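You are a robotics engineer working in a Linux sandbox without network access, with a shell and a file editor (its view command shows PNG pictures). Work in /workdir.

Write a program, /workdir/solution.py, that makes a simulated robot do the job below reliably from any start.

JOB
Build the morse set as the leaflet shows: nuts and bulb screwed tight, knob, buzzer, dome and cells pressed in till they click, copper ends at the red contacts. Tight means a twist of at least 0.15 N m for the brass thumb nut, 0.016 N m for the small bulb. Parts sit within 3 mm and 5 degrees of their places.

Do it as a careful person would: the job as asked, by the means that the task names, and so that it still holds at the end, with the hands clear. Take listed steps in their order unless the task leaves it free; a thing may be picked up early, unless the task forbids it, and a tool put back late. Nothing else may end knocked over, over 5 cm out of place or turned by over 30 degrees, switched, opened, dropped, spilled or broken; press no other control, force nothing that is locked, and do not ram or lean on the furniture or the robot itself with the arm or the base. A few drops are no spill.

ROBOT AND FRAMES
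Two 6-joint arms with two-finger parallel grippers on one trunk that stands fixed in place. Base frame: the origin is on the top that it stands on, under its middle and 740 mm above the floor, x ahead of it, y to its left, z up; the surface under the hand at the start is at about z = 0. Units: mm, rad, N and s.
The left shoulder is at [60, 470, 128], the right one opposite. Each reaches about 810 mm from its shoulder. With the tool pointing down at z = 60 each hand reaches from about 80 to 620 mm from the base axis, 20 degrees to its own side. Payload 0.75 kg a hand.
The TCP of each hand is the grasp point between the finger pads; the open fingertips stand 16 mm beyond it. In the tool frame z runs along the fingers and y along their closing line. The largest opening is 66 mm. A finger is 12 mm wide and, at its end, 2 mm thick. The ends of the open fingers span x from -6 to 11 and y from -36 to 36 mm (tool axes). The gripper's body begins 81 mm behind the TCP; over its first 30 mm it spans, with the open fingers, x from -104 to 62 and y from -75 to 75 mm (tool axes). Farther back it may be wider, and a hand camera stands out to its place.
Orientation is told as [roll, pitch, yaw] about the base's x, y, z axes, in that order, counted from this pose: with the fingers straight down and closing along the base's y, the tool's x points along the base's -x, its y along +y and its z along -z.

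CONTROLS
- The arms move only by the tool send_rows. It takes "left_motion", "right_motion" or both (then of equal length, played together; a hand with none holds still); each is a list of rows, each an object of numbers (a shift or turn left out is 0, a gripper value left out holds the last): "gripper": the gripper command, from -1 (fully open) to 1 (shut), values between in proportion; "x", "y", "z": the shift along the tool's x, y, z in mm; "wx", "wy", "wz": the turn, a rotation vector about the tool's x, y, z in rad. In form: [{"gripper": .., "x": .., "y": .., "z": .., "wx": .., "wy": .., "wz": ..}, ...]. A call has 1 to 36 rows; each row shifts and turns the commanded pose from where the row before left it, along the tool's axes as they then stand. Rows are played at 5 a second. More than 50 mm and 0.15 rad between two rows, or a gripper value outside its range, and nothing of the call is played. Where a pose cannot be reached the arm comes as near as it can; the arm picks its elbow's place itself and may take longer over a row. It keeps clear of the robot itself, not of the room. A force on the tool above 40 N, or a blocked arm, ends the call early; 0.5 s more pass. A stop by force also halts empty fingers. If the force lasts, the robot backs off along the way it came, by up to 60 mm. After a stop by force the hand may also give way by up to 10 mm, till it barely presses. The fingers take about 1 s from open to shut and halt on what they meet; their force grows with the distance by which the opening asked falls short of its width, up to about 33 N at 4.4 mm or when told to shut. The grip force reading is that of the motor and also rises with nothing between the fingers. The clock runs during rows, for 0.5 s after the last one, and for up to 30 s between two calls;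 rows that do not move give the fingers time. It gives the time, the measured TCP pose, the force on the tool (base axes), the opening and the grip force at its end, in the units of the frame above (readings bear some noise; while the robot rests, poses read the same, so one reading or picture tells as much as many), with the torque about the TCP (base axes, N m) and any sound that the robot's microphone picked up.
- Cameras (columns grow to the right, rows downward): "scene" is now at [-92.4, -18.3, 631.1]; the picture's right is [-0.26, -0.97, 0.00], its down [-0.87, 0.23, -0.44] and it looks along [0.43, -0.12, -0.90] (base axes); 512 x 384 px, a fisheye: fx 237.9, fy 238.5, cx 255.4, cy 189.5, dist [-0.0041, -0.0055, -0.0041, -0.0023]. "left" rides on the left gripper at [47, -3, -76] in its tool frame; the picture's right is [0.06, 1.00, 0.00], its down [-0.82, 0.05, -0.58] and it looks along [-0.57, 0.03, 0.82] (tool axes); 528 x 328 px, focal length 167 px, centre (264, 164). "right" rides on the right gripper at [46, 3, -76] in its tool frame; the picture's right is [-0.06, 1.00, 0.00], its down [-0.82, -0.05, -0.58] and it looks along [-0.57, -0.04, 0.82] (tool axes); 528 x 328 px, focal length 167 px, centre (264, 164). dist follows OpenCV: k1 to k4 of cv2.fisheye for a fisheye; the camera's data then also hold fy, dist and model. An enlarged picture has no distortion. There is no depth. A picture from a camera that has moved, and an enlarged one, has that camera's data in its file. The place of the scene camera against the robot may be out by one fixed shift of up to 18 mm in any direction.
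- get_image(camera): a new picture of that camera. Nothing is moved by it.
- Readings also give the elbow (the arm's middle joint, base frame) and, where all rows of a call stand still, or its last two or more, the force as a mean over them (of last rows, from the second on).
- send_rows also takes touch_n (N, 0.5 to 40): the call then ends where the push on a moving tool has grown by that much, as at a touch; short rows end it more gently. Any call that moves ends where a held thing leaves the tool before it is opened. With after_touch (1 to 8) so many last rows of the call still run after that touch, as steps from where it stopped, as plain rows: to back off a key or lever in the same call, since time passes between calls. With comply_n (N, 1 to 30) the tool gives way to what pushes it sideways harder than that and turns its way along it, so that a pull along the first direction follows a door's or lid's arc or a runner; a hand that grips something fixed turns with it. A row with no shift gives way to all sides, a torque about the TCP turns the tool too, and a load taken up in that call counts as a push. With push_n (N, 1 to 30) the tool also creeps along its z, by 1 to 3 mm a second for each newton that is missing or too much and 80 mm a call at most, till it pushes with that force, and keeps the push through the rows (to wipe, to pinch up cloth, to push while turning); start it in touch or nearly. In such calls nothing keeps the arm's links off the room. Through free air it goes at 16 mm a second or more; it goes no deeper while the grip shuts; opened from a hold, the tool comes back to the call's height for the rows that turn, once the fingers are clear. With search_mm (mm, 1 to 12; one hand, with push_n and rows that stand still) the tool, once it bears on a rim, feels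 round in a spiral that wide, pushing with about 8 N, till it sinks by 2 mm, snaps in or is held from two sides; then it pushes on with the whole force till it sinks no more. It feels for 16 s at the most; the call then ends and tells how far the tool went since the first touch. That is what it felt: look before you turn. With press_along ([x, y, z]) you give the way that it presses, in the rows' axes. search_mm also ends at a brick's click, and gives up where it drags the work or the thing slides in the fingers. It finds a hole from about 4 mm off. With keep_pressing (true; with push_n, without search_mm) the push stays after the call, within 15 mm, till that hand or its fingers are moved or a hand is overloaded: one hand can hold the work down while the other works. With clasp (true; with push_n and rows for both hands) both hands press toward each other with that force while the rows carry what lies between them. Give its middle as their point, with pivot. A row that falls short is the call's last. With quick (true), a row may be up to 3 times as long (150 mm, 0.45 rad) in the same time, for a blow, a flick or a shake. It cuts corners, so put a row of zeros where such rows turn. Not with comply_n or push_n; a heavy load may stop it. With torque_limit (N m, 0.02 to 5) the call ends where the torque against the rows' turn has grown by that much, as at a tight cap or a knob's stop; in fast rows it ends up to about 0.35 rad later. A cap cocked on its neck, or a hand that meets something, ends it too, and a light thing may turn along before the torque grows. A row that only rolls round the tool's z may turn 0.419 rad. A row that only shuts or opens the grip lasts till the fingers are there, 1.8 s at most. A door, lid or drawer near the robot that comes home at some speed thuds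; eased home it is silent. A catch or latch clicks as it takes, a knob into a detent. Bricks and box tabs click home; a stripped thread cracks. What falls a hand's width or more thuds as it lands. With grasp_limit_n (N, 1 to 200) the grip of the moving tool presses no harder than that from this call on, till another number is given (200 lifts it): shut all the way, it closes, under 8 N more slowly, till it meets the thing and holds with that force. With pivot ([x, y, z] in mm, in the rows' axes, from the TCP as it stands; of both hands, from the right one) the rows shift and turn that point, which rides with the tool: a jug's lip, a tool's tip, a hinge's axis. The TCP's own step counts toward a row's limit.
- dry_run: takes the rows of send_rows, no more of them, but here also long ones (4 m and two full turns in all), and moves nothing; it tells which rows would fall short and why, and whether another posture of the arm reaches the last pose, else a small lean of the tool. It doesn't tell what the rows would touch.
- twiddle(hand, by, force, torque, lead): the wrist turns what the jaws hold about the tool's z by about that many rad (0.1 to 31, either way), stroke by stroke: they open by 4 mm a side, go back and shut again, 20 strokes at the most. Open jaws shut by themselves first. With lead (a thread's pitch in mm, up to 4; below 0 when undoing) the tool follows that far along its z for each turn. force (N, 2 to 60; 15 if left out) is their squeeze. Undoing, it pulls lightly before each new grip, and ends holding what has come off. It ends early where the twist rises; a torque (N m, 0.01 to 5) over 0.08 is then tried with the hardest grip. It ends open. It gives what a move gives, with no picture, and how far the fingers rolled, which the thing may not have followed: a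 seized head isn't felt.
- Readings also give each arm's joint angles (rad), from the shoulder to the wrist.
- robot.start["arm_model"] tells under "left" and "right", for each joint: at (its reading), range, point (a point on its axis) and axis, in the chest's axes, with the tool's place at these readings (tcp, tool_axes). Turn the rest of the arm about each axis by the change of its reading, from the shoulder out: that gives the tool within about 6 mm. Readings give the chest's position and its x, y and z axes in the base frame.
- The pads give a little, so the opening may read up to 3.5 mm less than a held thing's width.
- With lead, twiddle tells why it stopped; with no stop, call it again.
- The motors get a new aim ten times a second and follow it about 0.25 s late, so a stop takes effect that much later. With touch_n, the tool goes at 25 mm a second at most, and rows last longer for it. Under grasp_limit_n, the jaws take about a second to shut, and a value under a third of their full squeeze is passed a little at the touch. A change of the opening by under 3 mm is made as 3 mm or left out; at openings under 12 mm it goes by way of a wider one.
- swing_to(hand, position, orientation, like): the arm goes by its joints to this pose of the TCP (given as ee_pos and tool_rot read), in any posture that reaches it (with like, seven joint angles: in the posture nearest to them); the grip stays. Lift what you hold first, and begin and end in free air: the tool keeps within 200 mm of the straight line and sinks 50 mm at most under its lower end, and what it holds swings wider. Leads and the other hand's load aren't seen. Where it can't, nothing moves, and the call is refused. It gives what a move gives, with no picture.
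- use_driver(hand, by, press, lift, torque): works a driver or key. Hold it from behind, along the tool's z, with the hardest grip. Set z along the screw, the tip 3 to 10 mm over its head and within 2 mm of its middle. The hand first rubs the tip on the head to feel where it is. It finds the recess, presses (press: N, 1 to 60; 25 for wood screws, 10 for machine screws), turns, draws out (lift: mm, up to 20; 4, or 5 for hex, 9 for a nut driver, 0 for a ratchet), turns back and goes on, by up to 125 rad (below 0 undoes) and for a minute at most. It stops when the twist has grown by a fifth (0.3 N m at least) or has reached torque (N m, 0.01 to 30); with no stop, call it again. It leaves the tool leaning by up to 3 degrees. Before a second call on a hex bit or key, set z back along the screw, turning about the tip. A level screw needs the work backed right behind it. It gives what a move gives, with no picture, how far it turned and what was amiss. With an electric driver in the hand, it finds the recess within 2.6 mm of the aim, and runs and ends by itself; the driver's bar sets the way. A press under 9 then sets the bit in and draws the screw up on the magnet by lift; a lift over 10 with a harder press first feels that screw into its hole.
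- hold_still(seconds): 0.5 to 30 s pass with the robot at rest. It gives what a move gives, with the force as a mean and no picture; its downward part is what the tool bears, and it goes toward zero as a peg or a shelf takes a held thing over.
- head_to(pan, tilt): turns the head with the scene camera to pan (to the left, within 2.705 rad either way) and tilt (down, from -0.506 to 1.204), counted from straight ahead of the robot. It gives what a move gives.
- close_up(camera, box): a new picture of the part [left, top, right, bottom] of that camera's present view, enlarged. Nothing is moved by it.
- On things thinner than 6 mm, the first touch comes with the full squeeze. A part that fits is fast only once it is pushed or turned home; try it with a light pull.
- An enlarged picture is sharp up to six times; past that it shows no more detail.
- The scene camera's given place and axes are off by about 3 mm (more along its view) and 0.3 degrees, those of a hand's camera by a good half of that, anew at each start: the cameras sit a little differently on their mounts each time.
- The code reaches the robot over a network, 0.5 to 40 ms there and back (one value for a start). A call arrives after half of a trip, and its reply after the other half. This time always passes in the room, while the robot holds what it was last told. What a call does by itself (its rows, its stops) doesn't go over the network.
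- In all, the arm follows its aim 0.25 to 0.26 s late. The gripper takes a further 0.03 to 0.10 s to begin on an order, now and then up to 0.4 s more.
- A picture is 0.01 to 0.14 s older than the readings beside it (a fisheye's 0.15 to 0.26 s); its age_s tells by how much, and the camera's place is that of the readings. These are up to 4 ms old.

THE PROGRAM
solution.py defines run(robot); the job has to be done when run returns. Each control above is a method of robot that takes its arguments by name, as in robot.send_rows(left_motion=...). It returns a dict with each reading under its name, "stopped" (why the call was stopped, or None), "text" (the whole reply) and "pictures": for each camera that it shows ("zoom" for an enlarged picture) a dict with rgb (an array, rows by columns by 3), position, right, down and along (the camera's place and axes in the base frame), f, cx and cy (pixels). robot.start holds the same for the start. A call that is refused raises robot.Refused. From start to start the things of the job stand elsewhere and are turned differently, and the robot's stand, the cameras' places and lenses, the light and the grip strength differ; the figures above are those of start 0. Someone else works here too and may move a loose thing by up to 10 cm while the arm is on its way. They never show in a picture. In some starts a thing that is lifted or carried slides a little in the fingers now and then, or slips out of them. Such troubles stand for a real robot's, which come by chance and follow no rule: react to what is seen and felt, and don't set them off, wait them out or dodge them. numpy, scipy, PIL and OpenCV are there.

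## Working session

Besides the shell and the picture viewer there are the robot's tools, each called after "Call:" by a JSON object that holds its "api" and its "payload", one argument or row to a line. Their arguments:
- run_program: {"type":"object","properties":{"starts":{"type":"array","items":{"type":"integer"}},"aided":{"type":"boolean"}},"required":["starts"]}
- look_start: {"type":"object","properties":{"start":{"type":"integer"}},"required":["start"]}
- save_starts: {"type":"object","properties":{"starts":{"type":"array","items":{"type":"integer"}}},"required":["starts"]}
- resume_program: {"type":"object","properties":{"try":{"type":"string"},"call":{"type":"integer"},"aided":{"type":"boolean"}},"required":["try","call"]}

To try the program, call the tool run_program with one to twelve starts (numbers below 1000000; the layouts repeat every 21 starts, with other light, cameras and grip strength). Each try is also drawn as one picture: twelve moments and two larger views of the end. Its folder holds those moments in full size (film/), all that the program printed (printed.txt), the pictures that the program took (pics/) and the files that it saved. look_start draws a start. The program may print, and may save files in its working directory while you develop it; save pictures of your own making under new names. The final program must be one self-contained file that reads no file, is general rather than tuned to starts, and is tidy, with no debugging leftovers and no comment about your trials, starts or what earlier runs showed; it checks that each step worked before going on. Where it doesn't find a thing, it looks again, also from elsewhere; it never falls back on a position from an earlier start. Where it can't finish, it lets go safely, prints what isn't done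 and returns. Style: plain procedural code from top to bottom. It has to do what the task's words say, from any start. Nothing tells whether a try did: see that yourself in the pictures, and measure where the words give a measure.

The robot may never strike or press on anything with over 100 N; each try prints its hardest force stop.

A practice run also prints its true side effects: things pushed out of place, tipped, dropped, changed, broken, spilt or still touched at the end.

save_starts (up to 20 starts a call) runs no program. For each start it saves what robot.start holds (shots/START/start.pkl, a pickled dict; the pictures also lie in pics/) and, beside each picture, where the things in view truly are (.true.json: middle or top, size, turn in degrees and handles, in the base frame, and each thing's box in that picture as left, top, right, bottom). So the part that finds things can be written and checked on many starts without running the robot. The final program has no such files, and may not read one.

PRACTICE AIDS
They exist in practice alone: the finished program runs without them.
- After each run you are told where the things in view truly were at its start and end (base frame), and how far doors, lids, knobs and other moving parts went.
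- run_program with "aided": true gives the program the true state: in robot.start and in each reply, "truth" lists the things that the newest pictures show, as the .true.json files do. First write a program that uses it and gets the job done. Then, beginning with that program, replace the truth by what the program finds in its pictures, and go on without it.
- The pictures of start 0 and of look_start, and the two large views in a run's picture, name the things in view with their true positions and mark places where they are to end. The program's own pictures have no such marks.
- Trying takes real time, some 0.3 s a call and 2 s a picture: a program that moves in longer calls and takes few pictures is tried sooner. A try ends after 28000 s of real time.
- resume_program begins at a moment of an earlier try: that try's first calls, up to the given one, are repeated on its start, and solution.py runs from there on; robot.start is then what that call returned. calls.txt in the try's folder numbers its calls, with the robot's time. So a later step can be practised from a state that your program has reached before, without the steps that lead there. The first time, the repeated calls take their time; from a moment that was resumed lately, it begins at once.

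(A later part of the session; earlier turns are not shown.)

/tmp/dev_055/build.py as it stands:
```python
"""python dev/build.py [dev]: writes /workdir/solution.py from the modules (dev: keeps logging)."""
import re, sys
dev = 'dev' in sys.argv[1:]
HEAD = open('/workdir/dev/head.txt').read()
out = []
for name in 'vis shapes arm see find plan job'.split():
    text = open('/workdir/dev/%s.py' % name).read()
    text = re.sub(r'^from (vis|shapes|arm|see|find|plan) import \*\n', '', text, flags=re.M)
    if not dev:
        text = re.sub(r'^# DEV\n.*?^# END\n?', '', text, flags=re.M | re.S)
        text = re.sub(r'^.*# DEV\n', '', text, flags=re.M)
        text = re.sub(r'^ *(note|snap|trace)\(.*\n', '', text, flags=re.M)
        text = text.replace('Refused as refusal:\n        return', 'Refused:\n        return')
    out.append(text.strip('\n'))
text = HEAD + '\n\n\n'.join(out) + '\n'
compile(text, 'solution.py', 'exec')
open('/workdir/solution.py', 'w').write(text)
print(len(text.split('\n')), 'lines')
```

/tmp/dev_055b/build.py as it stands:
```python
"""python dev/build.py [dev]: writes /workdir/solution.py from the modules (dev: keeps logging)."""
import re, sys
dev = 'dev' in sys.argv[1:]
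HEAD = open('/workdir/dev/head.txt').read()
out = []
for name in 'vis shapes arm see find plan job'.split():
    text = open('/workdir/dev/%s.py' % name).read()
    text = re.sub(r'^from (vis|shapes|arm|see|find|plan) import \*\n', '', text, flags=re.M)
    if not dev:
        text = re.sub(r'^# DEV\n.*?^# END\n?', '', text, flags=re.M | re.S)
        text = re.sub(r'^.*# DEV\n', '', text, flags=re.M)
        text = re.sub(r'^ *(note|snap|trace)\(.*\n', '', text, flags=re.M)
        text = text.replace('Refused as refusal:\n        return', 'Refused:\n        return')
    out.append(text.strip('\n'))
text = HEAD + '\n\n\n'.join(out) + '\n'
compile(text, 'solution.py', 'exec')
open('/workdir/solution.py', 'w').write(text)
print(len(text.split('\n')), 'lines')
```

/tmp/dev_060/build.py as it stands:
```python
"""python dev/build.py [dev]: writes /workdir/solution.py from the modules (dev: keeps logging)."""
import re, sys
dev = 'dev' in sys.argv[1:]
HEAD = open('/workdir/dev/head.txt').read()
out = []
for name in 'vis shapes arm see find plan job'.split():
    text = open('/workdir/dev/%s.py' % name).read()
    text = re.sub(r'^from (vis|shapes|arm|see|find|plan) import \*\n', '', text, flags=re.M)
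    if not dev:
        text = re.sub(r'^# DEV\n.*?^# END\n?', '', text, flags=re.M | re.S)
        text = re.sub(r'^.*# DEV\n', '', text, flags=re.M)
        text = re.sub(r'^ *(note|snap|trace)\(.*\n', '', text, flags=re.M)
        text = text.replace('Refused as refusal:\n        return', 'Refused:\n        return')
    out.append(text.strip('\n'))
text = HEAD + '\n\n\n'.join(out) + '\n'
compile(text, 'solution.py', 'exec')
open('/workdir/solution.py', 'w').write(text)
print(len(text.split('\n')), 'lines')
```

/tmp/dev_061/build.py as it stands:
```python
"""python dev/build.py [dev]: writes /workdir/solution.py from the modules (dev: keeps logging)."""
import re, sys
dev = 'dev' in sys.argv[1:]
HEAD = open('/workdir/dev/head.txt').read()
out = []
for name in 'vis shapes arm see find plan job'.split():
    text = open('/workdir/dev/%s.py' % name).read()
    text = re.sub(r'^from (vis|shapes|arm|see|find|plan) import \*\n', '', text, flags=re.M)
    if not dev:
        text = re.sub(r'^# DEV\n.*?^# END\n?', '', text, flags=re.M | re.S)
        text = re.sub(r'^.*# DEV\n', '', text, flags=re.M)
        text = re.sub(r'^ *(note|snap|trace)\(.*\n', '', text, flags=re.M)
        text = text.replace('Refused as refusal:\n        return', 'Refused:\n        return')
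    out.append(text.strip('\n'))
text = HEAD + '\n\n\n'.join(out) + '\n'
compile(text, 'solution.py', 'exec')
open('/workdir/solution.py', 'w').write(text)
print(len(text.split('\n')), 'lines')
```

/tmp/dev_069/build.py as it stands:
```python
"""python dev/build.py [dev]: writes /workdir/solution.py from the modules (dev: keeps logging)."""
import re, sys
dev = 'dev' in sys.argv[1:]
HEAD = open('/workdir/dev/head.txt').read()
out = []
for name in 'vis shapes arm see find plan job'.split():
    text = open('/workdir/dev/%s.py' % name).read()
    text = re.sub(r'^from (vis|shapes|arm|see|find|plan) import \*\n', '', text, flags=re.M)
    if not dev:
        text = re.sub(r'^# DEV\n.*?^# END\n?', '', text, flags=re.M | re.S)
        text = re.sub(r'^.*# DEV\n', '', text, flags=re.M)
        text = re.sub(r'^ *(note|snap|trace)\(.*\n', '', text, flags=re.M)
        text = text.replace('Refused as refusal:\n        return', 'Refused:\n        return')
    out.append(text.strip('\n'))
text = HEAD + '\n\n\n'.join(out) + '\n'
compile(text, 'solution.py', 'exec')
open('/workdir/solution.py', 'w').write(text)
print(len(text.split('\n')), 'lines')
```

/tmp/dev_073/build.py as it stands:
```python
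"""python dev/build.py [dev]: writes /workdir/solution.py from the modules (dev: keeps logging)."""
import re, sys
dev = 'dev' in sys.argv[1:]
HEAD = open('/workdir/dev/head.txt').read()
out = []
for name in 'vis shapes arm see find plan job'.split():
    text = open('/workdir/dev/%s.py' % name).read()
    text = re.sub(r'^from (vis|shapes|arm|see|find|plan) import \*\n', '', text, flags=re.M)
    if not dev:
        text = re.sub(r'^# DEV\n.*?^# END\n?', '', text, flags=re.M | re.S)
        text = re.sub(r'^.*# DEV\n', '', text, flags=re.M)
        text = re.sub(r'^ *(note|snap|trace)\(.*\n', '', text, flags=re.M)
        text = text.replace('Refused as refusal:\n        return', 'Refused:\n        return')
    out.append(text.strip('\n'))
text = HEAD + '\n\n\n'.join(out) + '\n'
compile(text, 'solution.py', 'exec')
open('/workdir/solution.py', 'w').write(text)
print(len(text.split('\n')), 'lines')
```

```bash
cd /workdir; cat dev/plan.py | sed -n 1,110p; tail -75 runs/074_start67/calls.txt | tr '\n' ';'
```

```text
from find import *

# ---------------------------------------------------------------- choosing grips and ways

RELAY = (12, -14)  # a free spot on the board, where a part can wait for the other hand or for a better grip
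# Grades of ease: the least bend of the elbow (rad); the least room from the robot's own body and from other things;
# and the leeway of the open fingers around a part in an unusual grip (mm).
EASY, FAIR, TIGHT, CRAMPED = (dict(zip(('elbow', 'margin', 'room', 'leeway'), grade))
                              for grade in ((0.85, 18, 1, 11), (0.8, 6, 1, 11), (0, 2, 1, 11), (0, 2, -2, 6)))


def yaw_of(hand):
    return heading(hand @ pose(rotation=DOWN))


def safe_height(arm, *poses):
    """The height at which the hand and its drooping load pass over everything, upright or turned like these poses."""
    highest = max(42, *(corners_of(*body)[:, 2].max() for body in obstacles(arm['scene']) if body[0] is not LEAFLET))
    corners, droop = np.r_[corners_of(GRIPPER_BODY, np.eye(4)), [(0, 0, 16)]], 0.08
    if arm['held']:
        load = SHAPES[kind(arm['held'][0])], arm['held'][1]
        corners, droop = np.r_[corners, corners_of(*load)], max(droop, np.hypot(*middle_of(*load)[:2]) / 350)
    hanging = np.concatenate([corners @ turn.T for turn in [DOWN, *(T[:3, :3] for T in poses)]])
    return highest + 16 - (hanging[:, 2] - droop * np.linalg.norm(hanging[:, :2], axis=1)).min()


def dry_run(arm, path):
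    """Whether the robot can follow these joint angles without meeting itself."""
    some = np.linspace(0, len(path) - 1, min(len(path), 30)).round().astype(int)
    poses = [arm['sent']] + [forward(arm, aim_for(path[k]))[0] for k in some]
    rows = [as_row(gap(a, b)) for a, b in zip(poses, poses[1:])]
    CALLS[0] += 1  # DEV
    try:
        text = arm['robot'].dry_run(**{arm['hand'] + '_motion': rows})['text']
    except arm['robot'].Refused as refusal:
        note('dry run refused', refusal)
        return False
    if 'fall short' in text: note('   dry run', text[:300].replace('\n', ' '))  # DEV
    return 'fall short' not in text


def route(arm, target, spare=0, then=()):
    """Joint angles up to a safe height, across and down to the target, and on through the poses of then; or None."""
    here = hand_pose(arm)
    height = safe_height(arm, here, target) + spare
    start, end = (raised(T, max(0, height - T[2, 3])) for T in (here, target))
    if np.linalg.norm(here[:2, 3] - target[:2, 3]) < 25 and np.abs(gap(here, target)[3:]).max() < 0.3:
        ways = [[(raised(here, max(0, target[2, 3] - here[2, 3])), 12)]]
    else:
        middle = (start[:3, 3] + end[:3, 3]) / 2
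        out = np.r_[max(middle[0], 200), middle[1:]]
        ways = [[(start, 12)] + [(T, 35) for T in [*way, end]]
                for way in ([], [pointing_down(out)], [pose(out, start[:3, :3]), pose(out, end[:3, :3])])]
        ways.append([(raised(here, 12), 6), (pointing_down(out, yaw_of(here)), 20), (end, 35)])
    for way in ways:
        stops = way + [(target, 10)]
        legs = [leg for leg, last in zip(stops, [(here,)] + stops) if np.abs(gap(last[0], leg[0])).max() > 1e-3]
        try:
            path = path_through(arm, arm['joints'], legs or [(target, 2)])
            more = [joint_path(arm, path[-1], T, 30)[-1] for T in then]
        except Trouble:
            continue
        if dry_run(arm, path[::len(path) // 20 + 1] + path[-1:] + more):
            return path
    return None


def travel(arm, target, opening=None):
    """Takes the hand to the target over the top of everything."""
    settle_aim(arm)
    path = route(arm, target)
    if path is None:
        raise Trouble('there is no way there')
    follow(arm, path, opening)


def park(arms, apart_from=None):
    """Takes the hands out to their own sides."""
    for arm in arms:
        spot = pointing_down((290, 480 if arm['hand'] == 'left' else -480, 230))
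        if arm is not apart_from and np.linalg.norm(hand_pose(arm)[:3, 3] - spot[:3, 3]) > 30:
            travel(arm, spot)


def awkwardness(arm, T, fingers, around, preferred, ease):
    """How poorly this pose suits the hand; infinite where it is out of reach, too cramped, or has failed twice."""
    room = clearance([(fingers + GRIPPER_BODY, T)], around)
    misses = sum((np.abs(gap(T, U)) < (6, 6, 2, 0.3, 0.3, 0.3)).all() for U in arm['scene']['missed'])
    if room < ease['room'] or misses > 1:
        return np.inf
    poses = T, raised(T, max(0, safe_height(arm, T) + 12 - T[2, 3]))
    joints = [joints_for(arm, U) for U in poses]
    elbow = joints[0][2]
    if elbow < ease['elbow'] or not all(within_reach(arm, U, q, 0.05) and q[4] > 0.3 for U, q in zip(poses, joints)):
        return np.inf
    yaw = np.angle(np.exp(1j * (yaw_of(T) - preferred)))
    return abs(yaw) + 4 * tilt_of(T, -UP) ** 2 + 0.4 * max(0, 7 - room) + 3 * max(0, 0.9 - elbow) + 2 * misses


def workable(arms, arm, T, margin):
    """Whether the hand can get to this pose, with this much room around it. The other arm is parked for it."""
    park(arms, arm)
    around = [pose(margin * np.array(way)) @ T for way in ((1, 0, -0.5), (0, 1, -0.5), (-1, 0, -0.5), (0, -1, -0.5))]
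    return route(arm, raised(T, 30), 12, around) is not None


def grips_for(sort, usual, leeway):
    """Ways to hold a part: the hand's pose in the part's frame, the part's width there, the opening, and a risk."""
    part, grips = PARTS[sort], []
    listed = [((part['along'], 0, part['tips'] + 3), 0, 0, part['width'])]
642 1022.2 s close_up;643 1026.0 s send_rows;644 1027.0 s send_rows;645 1028.5 s send_rows;646 1033.1 s send_rows;647 1033.8 s swing_to;648 1034.6 s swing_to;649 1035.3 s swing_to;650 1036.0 s swing_to;651 1036.1 s dry_run;652 1039.8 s send_rows;653 1040.9 s head_to;654 1040.9 s get_image;655 1040.9 s close_up;656 1041.0 s close_up;657 1041.0 s close_up;658 1063.6 s swing_to;659 1063.7 s dry_run;660 1071.4 s send_rows;661 1074.2 s send_rows;662 1074.2 s get_image;663 1074.2 s close_up;664 1074.8 s get_image;665 1074.8 s close_up;666 1076.3 s dry_run;667 1077.0 s swing_to;668 1077.1 s dry_run;669 1084.8 s send_rows;670 1087.5 s send_rows;671 1087.6 s close_up;672 1087.7 s dry_run;673 1088.4 s swing_to;674 1088.5 s dry_run;675 1092.0 s send_rows;676 1092.0 s close_up;677 1098.7 s dry_run;678 1098.8 s dry_run;679 1099.6 s swing_to;680 1099.6 s dry_run;681 1107.4 s send_rows;682 1109.5 s send_rows;683 1109.5 s close_up;684 1112.8 s send_rows;685 1112.8 s close_up;686 1116.6 s send_rows;687 1117.5 s send_rows;688 1119.1 s send_rows;689 1124.5 s send_rows;690 1125.2 s swing_to;691 1125.2 s dry_run;692 1133.1 s send_rows;693 1135.8 s send_rows;694 1135.9 s get_image;695 1135.9 s close_up;696 1138.1 s send_rows;697 1138.1 s get_image;698 1138.1 s close_up;699 1141.3 s send_rows;700 1143.3 s send_rows;701 1143.3 s get_image;702 1143.3 s close_up;703 1145.3 s send_rows;704 1146.3 s send_rows;705 1148.0 s send_rows;706 1151.9 s send_rows;707 1151.9 s get_image;708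 1151.9 s close_up;709 1153.0 s swing_to;710 1153.7 s swing_to;711 1154.6 s send_rows;712 1156.0 s send_rows;713 1159.7 s send_rows;714 1160.4 s swing_to;715 1160.5 s dry_run;716 1166.0 s send_rows;
```

```bash
cd /workdir; sed -n 66,175p runs/074_start76/calls.txt | awk '{printf "%s %s %s; ", $1,$2,$4}' | sed 's/send_rows/R/g; s/swing_to/S/g; s/dry_run/D/g; s/get_image/I/g; s/close_up/Z/g'; echo; ls runs/074_start76/pics/*.png | xargs -n1 basename | sort -n | awk -F_ '$1>70 && $1<200' | tr '\n' ' '
```

```text
66 108.0 D; 67 108.1 D; 68 108.2 D; 69 108.3 D; 70 108.5 D; 71 108.8 D; 72 108.9 D; 73 109.6 S; 74 109.6 D; 75 115.4 R; 76 115.4 Z; 77 118.6 R; 78 118.6 Z; 79 122.2 R; 80 123.1 R; 81 124.7 R; 82 129.2 R; 83 129.9 S; 84 130.0 D; 85 136.3 R; 86 136.3 I; 87 136.4 Z; 88 138.6 R; 89 138.6 I; 90 138.6 Z; 91 141.8 R; 92 145.1 R; 93 145.2 I; 94 145.2 Z; 95 146.4 R; 96 147.9 R; 97 151.8 R; 98 151.8 I; 99 151.9 Z; 100 152.4 D; 101 152.5 D; 102 152.6 D; 103 152.7 D; 104 152.9 D; 105 153.1 D; 106 153.2 D; 107 153.9 S; 108 154.0 D; 109 160.5 R; 110 160.5 Z; 111 163.8 R; 112 163.8 Z; 113 167.8 R; 114 168.7 R; 115 170.2 R; 116 175.0 R; 117 175.7 S; 118 175.8 D; 119 178.3 R; 120 179.1 S; 121 179.8 S; 122 180.5 S; 123 181.2 S; 124 181.3 D; 125 185.8 R; 126 186.8 head_to; 127 186.8 I; 128 186.8 Z; 129 186.9 Z; 130 186.9 Z; 131 217.6 S; 132 217.7 D; 133 225.0 R; 134 225.1 I; 135 225.1 Z; 136 225.3 I; 137 225.4 Z; 138 226.6 D; 139 227.3 S; 140 227.4 D; 141 235.1 R; 142 238.6 R; 143 238.6 Z; 144 238.8 D; 145 239.5 S; 146 239.5 D; 147 243.1 R; 148 243.1 Z; 149 264.4 D; 150 264.5 D; 151 265.2 S; 152 265.3 D; 153 271.4 R; 154 271.4 Z; 155 274.6 R; 156 274.6 Z; 157 278.3 R; 158 279.5 S; 159 280.2 S; 160 281.2 R; 161 282.5 R; 162 286.2 R; 163 286.9 S; 164 287.7 S; 165 287.8 D; 166 293.9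 R; 167 295.0 head_to; 168 295.0 I; 169 295.1 Z; 170 295.1 Z; 171 295.1 Z; 172 325.1 D; 173 325.8 S; 174 325.9 D; 175 332.0 R; 
091_zoom.png 093_zoom.png 104_left.png 105_zoom.png 107_left.png 108_zoom.png 112_left.png 113_zoom.png 117_left.png 118_zoom.png 130_zoom.png 133_zoom.png 150_scene.png 151_zoom.png 152_zoom.png 153_zoom.png 158_left.png 159_zoom.png 160_left.png 161_zoom.png 168_zoom.png 173_zoom.png 180_zoom.png 182_zoom.png 196_scene.png 197_zoom.png 198_zoom.png 199_zoom.png 
```

```bash
cd /workdir/runs/074_start76/pics; python ../../../tmp/mont.py 3 0.62 130_zoom.png 133_zoom.png 151_zoom.png 168_zoom.png 173_zoom.png 180_zoom.png 182_zoom.png 197_zoom.png 198_zoom.png; ls ../../../tmp/a.png; ls a.png tmp 2>/dev/null; cat ../../../tmp/mont.py
```

```text
../../../tmp/a.png
import sys
from PIL import Image
def mont(files,out,cols=2,scale=1.0):
    ims=[Image.open(f).convert('RGB') if isinstance(f,str) else Image.fromarray(f) for f in files]
    ims=[i.resize((int(i.width*scale),int(i.height*scale)),Image.LANCZOS) if scale!=1 else i for i in ims]
    w=max(i.width for i in ims);h=max(i.height for i in ims)
    rows=(len(ims)+cols-1)//cols
    W=Image.new('RGB',(w*cols,h*rows))
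    for i,im in enumerate(ims): W.paste(im,((i%cols)*w,(i//cols)*h))
    W.save(out)
if __name__=='__main__':
    mont(sys.argv[3:],'/workdir/tmp/a.png',int(sys.argv[1]),float(sys.argv[2]))
```

View /workdir/tmp/a.png

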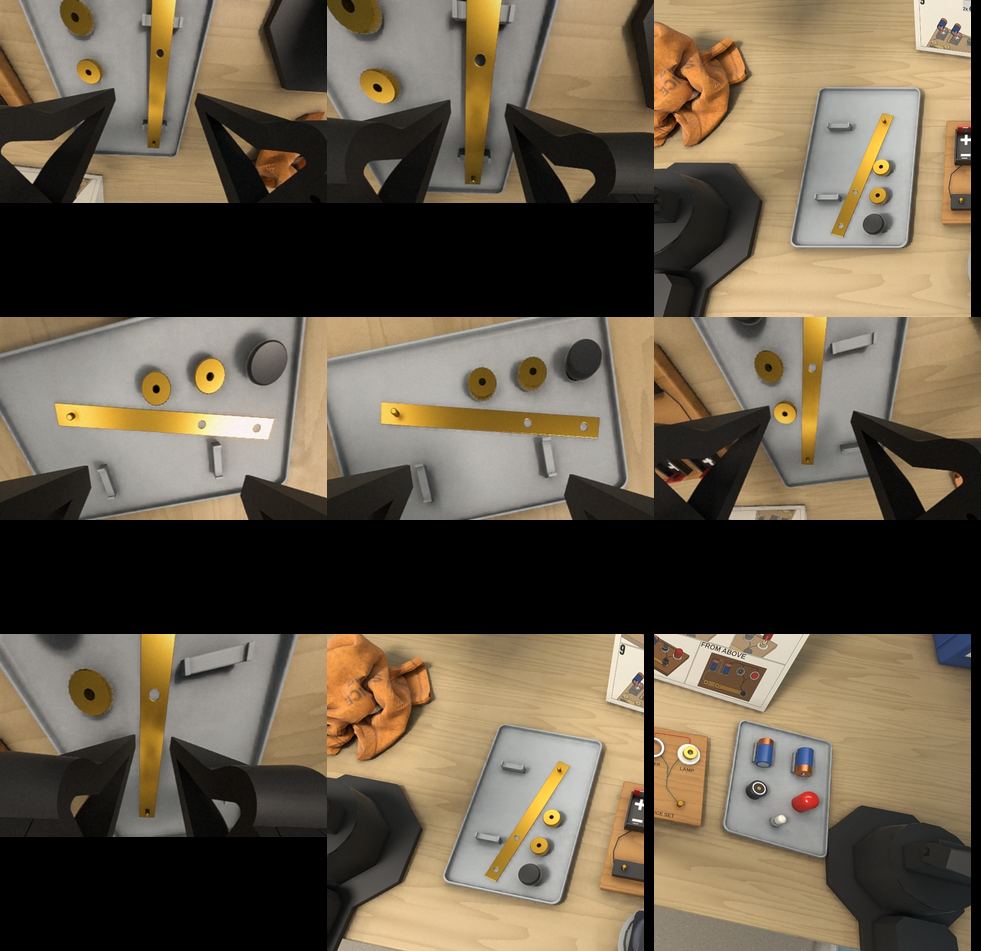

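```bash
cd /workdir; python dev/build.py dev; cat >> solution.py <<'EOT'
plain_dump = dump
def dump(arms, tag):
    if tag == 'nut 1': raise StopIteration
    plain_dump(arms, tag)
plain_run = run
def run(robot):
    try: plain_run(robot)
    except StopIteration: pass
EOT
```

```text
2028 lines
```

Call:
{"api": "run_program", "payload": {
  "starts": [76]
}}

```text
start 76: the program ran to its end; ended at 201 s after 135 calls; force stops 0; side effects: none; picture: runs/075_start76/film.png
truly, at the start (base frame, mm): morse board middle [150.0, -32.0, 20.0], turned -90.0 degrees; spacer block middle [233.0, 190.0, 10.0], turned 0.0 degrees; brass strip middle [165.0, 265.0, 21.0], turned 0.0 degrees; brass thumb nut middle [153.0, 189.0, 11.0], turned 90.0 degrees; brass thumb nut middle [107.0, 189.0, 11.0], turned 90.0 degrees; round cell middle [225.0, -258.0, 17.0], turned -95.0 degrees; round cell middle [219.0, -328.0, 17.0], turned 85.0 degrees; key knob middle [62.0, 189.0, 15.0], turned 90.0 degrees; buzzer middle [151.0, -247.0, 14.0], turned 85.0 degrees; small bulb middle [102.0, -283.0, 19.0], turned 85.0 degrees; lamp dome middle [144.0, -326.0, 23.0], turned 85.0 degrees; orange t-shirt middle [289.0, 547.0, 31.0], its own corners (two of the hem, then the upper outer ends) [[321.0, 558.0, 9.0], [295.0, 565.0, 1.0], [231.0, 633.0, 1.0], [316.0, 447.0, 2.0]], the middle of its top edge [245.0, 530.0, 2.0], 21% lying open; magnifying glass middle [630.0, 560.0, 9.0], turned -65.0 degrees; buzzer parts tray middle [172.0, -289.0, 7.0], turned -95.0 degrees; key parts tray middle [165.0, 225.0, 10.0], turned -90.0 degrees; felt disc middle [518.0, -337.0, 680.0], turned 90.0 degrees
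truly, at the end (base frame, mm): morse board middle [150.0, -32.0, 20.0], turned -90.0 degrees; spacer block middle [95.0, 36.0, 24.0], turned -90.0 degrees; brass strip middle [96.0, -27.0, 34.0], turned -90.0 degrees; brass thumb nut middle [153.0, 189.0, 11.0], turned 90.0 degrees; brass thumb nut middle [107.0, 189.0, 11.0], turned 90.0 degrees; round cell middle [225.0, -258.0, 17.0], turned -95.0 degrees; round cell middle [219.0, -328.0, 17.0], turned 85.0 degrees; key knob middle [62.0, 189.0, 15.0], turned 90.0 degrees; buzzer middle [151.0, -247.0, 14.0], turned 85.0 degrees; small bulb middle [102.0, -283.0, 19.0], turned 85.0 degrees; lamp dome middle [144.0, -326.0, 23.0], turned 85.0 degrees; key parts tray middle [165.0, 225.0, 10.0], turned -90.0 degrees; buzzer parts tray middle [172.0, -289.0, 7.0], turned -95.0 degrees; morse set leaflet middle [444.0, -66.0, 133.0], turned -99.0 degrees; tape measure middle [650.0, -530.0, 33.0], turned -70.0 degrees; offcut bin middle [620.0, -680.0, 63.0], turned -90.0 degrees
```

```bash
cd /workdir; cat > solution.py <<'EOT'
def run(robot):
    print(robot.start['text'][:900])
    tr = robot.get_image(camera='left')['truth']
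    for t in (tr['things'] if isinstance(tr, dict) else tr): print(t['name'], t['centre'], t['yaw'])
EOT
```

```text
(no output)
```

Call:
{"api": "resume_program", "payload": {
  "try": "074_start76",
  "call": 157,
  "aided": true
}}

```text
start 76: the program crashed; ended at 278 s after 1 calls; force stops 1, the hardest at 42 N; side effects: none; picture: runs/076_start76/film.png
truly, at the start (base frame, mm): morse board middle [150.0, -32.0, 20.0], turned -90.0 degrees; spacer block middle [233.0, 190.0, 10.0], turned 0.0 degrees; brass strip middle [165.0, 265.0, 21.0], turned 0.0 degrees; brass thumb nut middle [153.0, 189.0, 11.0], turned 90.0 degrees; brass thumb nut middle [107.0, 189.0, 11.0], turned 90.0 degrees; round cell middle [225.0, -258.0, 17.0], turned -95.0 degrees; round cell middle [219.0, -328.0, 17.0], turned 85.0 degrees; key knob middle [62.0, 189.0, 15.0], turned 90.0 degrees; buzzer middle [151.0, -247.0, 14.0], turned 85.0 degrees; small bulb middle [102.0, -283.0, 19.0], turned 85.0 degrees; lamp dome middle [144.0, -326.0, 23.0], turned 85.0 degrees; orange t-shirt middle [289.0, 547.0, 31.0], its own corners (two of the hem, then the upper outer ends) [[321.0, 558.0, 9.0], [295.0, 565.0, 1.0], [231.0, 633.0, 1.0], [316.0, 447.0, 2.0]], the middle of its top edge [245.0, 530.0, 2.0], 21% lying open; magnifying glass middle [630.0, 560.0, 9.0], turned -65.0 degrees; buzzer parts tray middle [172.0, -289.0, 7.0], turned -95.0 degrees; key parts tray middle [165.0, 225.0, 10.0], turned -90.0 degrees; felt disc middle [518.0, -337.0, 680.0], turned 90.0 degrees
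truly, at the end (base frame, mm): morse board middle [150.0, -32.0, 20.0], turned -90.0 degrees; spacer block middle [95.0, 36.0, 24.0], turned -90.0 degrees; brass strip middle [150.0, 219.0, 9.0], turned -15.0 degrees; brass thumb nut middle [107.0, 189.0, 11.0], turned 90.0 degrees; round cell middle [225.0, -258.0, 17.0], turned -95.0 degrees; round cell middle [219.0, -328.0, 17.0], turned 85.0 degrees; key knob middle [62.0, 189.0, 15.0], turned 90.0 degrees; buzzer middle [151.0, -247.0, 14.0], turned 85.0 degrees; lamp dome middle [144.0, -326.0, 23.0], turned 85.0 degrees; key parts tray middle [165.0, 225.0, 10.0], turned -90.0 degrees; buzzer parts tray middle [172.0, -289.0, 7.0], turned -95.0 degrees; orange t-shirt middle [289.0, 547.0, 31.0], its own corners (two of the hem, then the upper outer ends) [[321.0, 558.0, 9.0], [295.0, 565.0, 1.0], [231.0, 633.0, 1.0], [316.0, 447.0, 2.0]], the middle of its top edge [245.0, 530.0, 2.0], 21% lying open; morse set leaflet middle [444.0, -66.0, 133.0], turned -99.0 degrees; tape measure middle [650.0, -530.0, 33.0], turned -70.0 degrees; offcut bin middle [620.0, -680.0, 63.0], turned -90.0 degrees
time: 278.3
left_ee_pos: [148.1, 222.3, 23.1]
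left_tool_rot: [-0.007, 0.014, -0.222]
left_wrist_force: [-2.3, 4.4, 5.1]
left_moment: [-0.47, -0.04, 0.05]
left_width: 24.8
left_grip_force: 0.1
left_joint angles: [1.216, -0.044, 0.0, 2.377, 0.023, 0.81, 0.979]
left_elbow: [76.0, 426.0, 430.0]
right_ee_pos: [289.3, -479.7, 229.8]
right_tool_rot: [0.002, 0.0, 0.004]
right_wrist_force: [0.5, -1.0, 0.0]
right_moment: [0.0, 0.01, -0.04]
right_width: 66.0
right_grip_force: 0.1
right_joint angles: [-0.044, -0.429, 0.0, 1.986, 0.002, 1.585, -0.049]
right_elbow: [-10.9, -467.0, 425.9]
left joints allow a turn about the tool's z of: [4.014, -2.094]
chest position: [0.0, -0.1, 128.1]
chest axes: [[1.0, 0.0, 0.0], [0.0, 1.0, 0.0001], [0.0, -0.0001, 1.0]]
head pan, tilt: [0.0, 1.201]
stops so far: 1, the hardest at 42 N
stopped in row 16 (left hand): the force on the tool passed its limit at 42 N (the 
morse board [150.0, -32.0, 20.0] -90.0
spacer block [95.0, 36.0, 24.0] -90.0
brass strip [150.0, 219.0, 9.0] -15.0
brass thumb nut [153.0, 189.0, 12.0] 90.0
brass thumb nut [107.0, 189.0, 11.0] 90.0
round cell [225.0, -258.0, 17.0] -95.0
round cell [219.0, -328.0, 17.0] 85.0
key knob [62.0, 189.0, 15.0] 90.0
buzzer [151.0, -247.0, 14.0] 85.0
small bulb [102.0, -283.0, 19.0] 85.0
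lamp dome [144.0, -326.0, 23.0] 85.0
key parts tray [165.0, 225.0, 10.0] -90.0
buzzer parts tray [172.0, -289.0, 7.0] -95.0
Traceback (most recent call last):
  File "solution.py", line 4, in run
    for t in (tr['things'] if isinstance(tr, dict) else tr): print(t['name'], t['centre'], t['yaw'])
                                                                                           ~^^^^^^^
KeyError: 'yaw'
```

```bash
cd /workdir; python dev/build.py dev
```

```text
2028 lines
```

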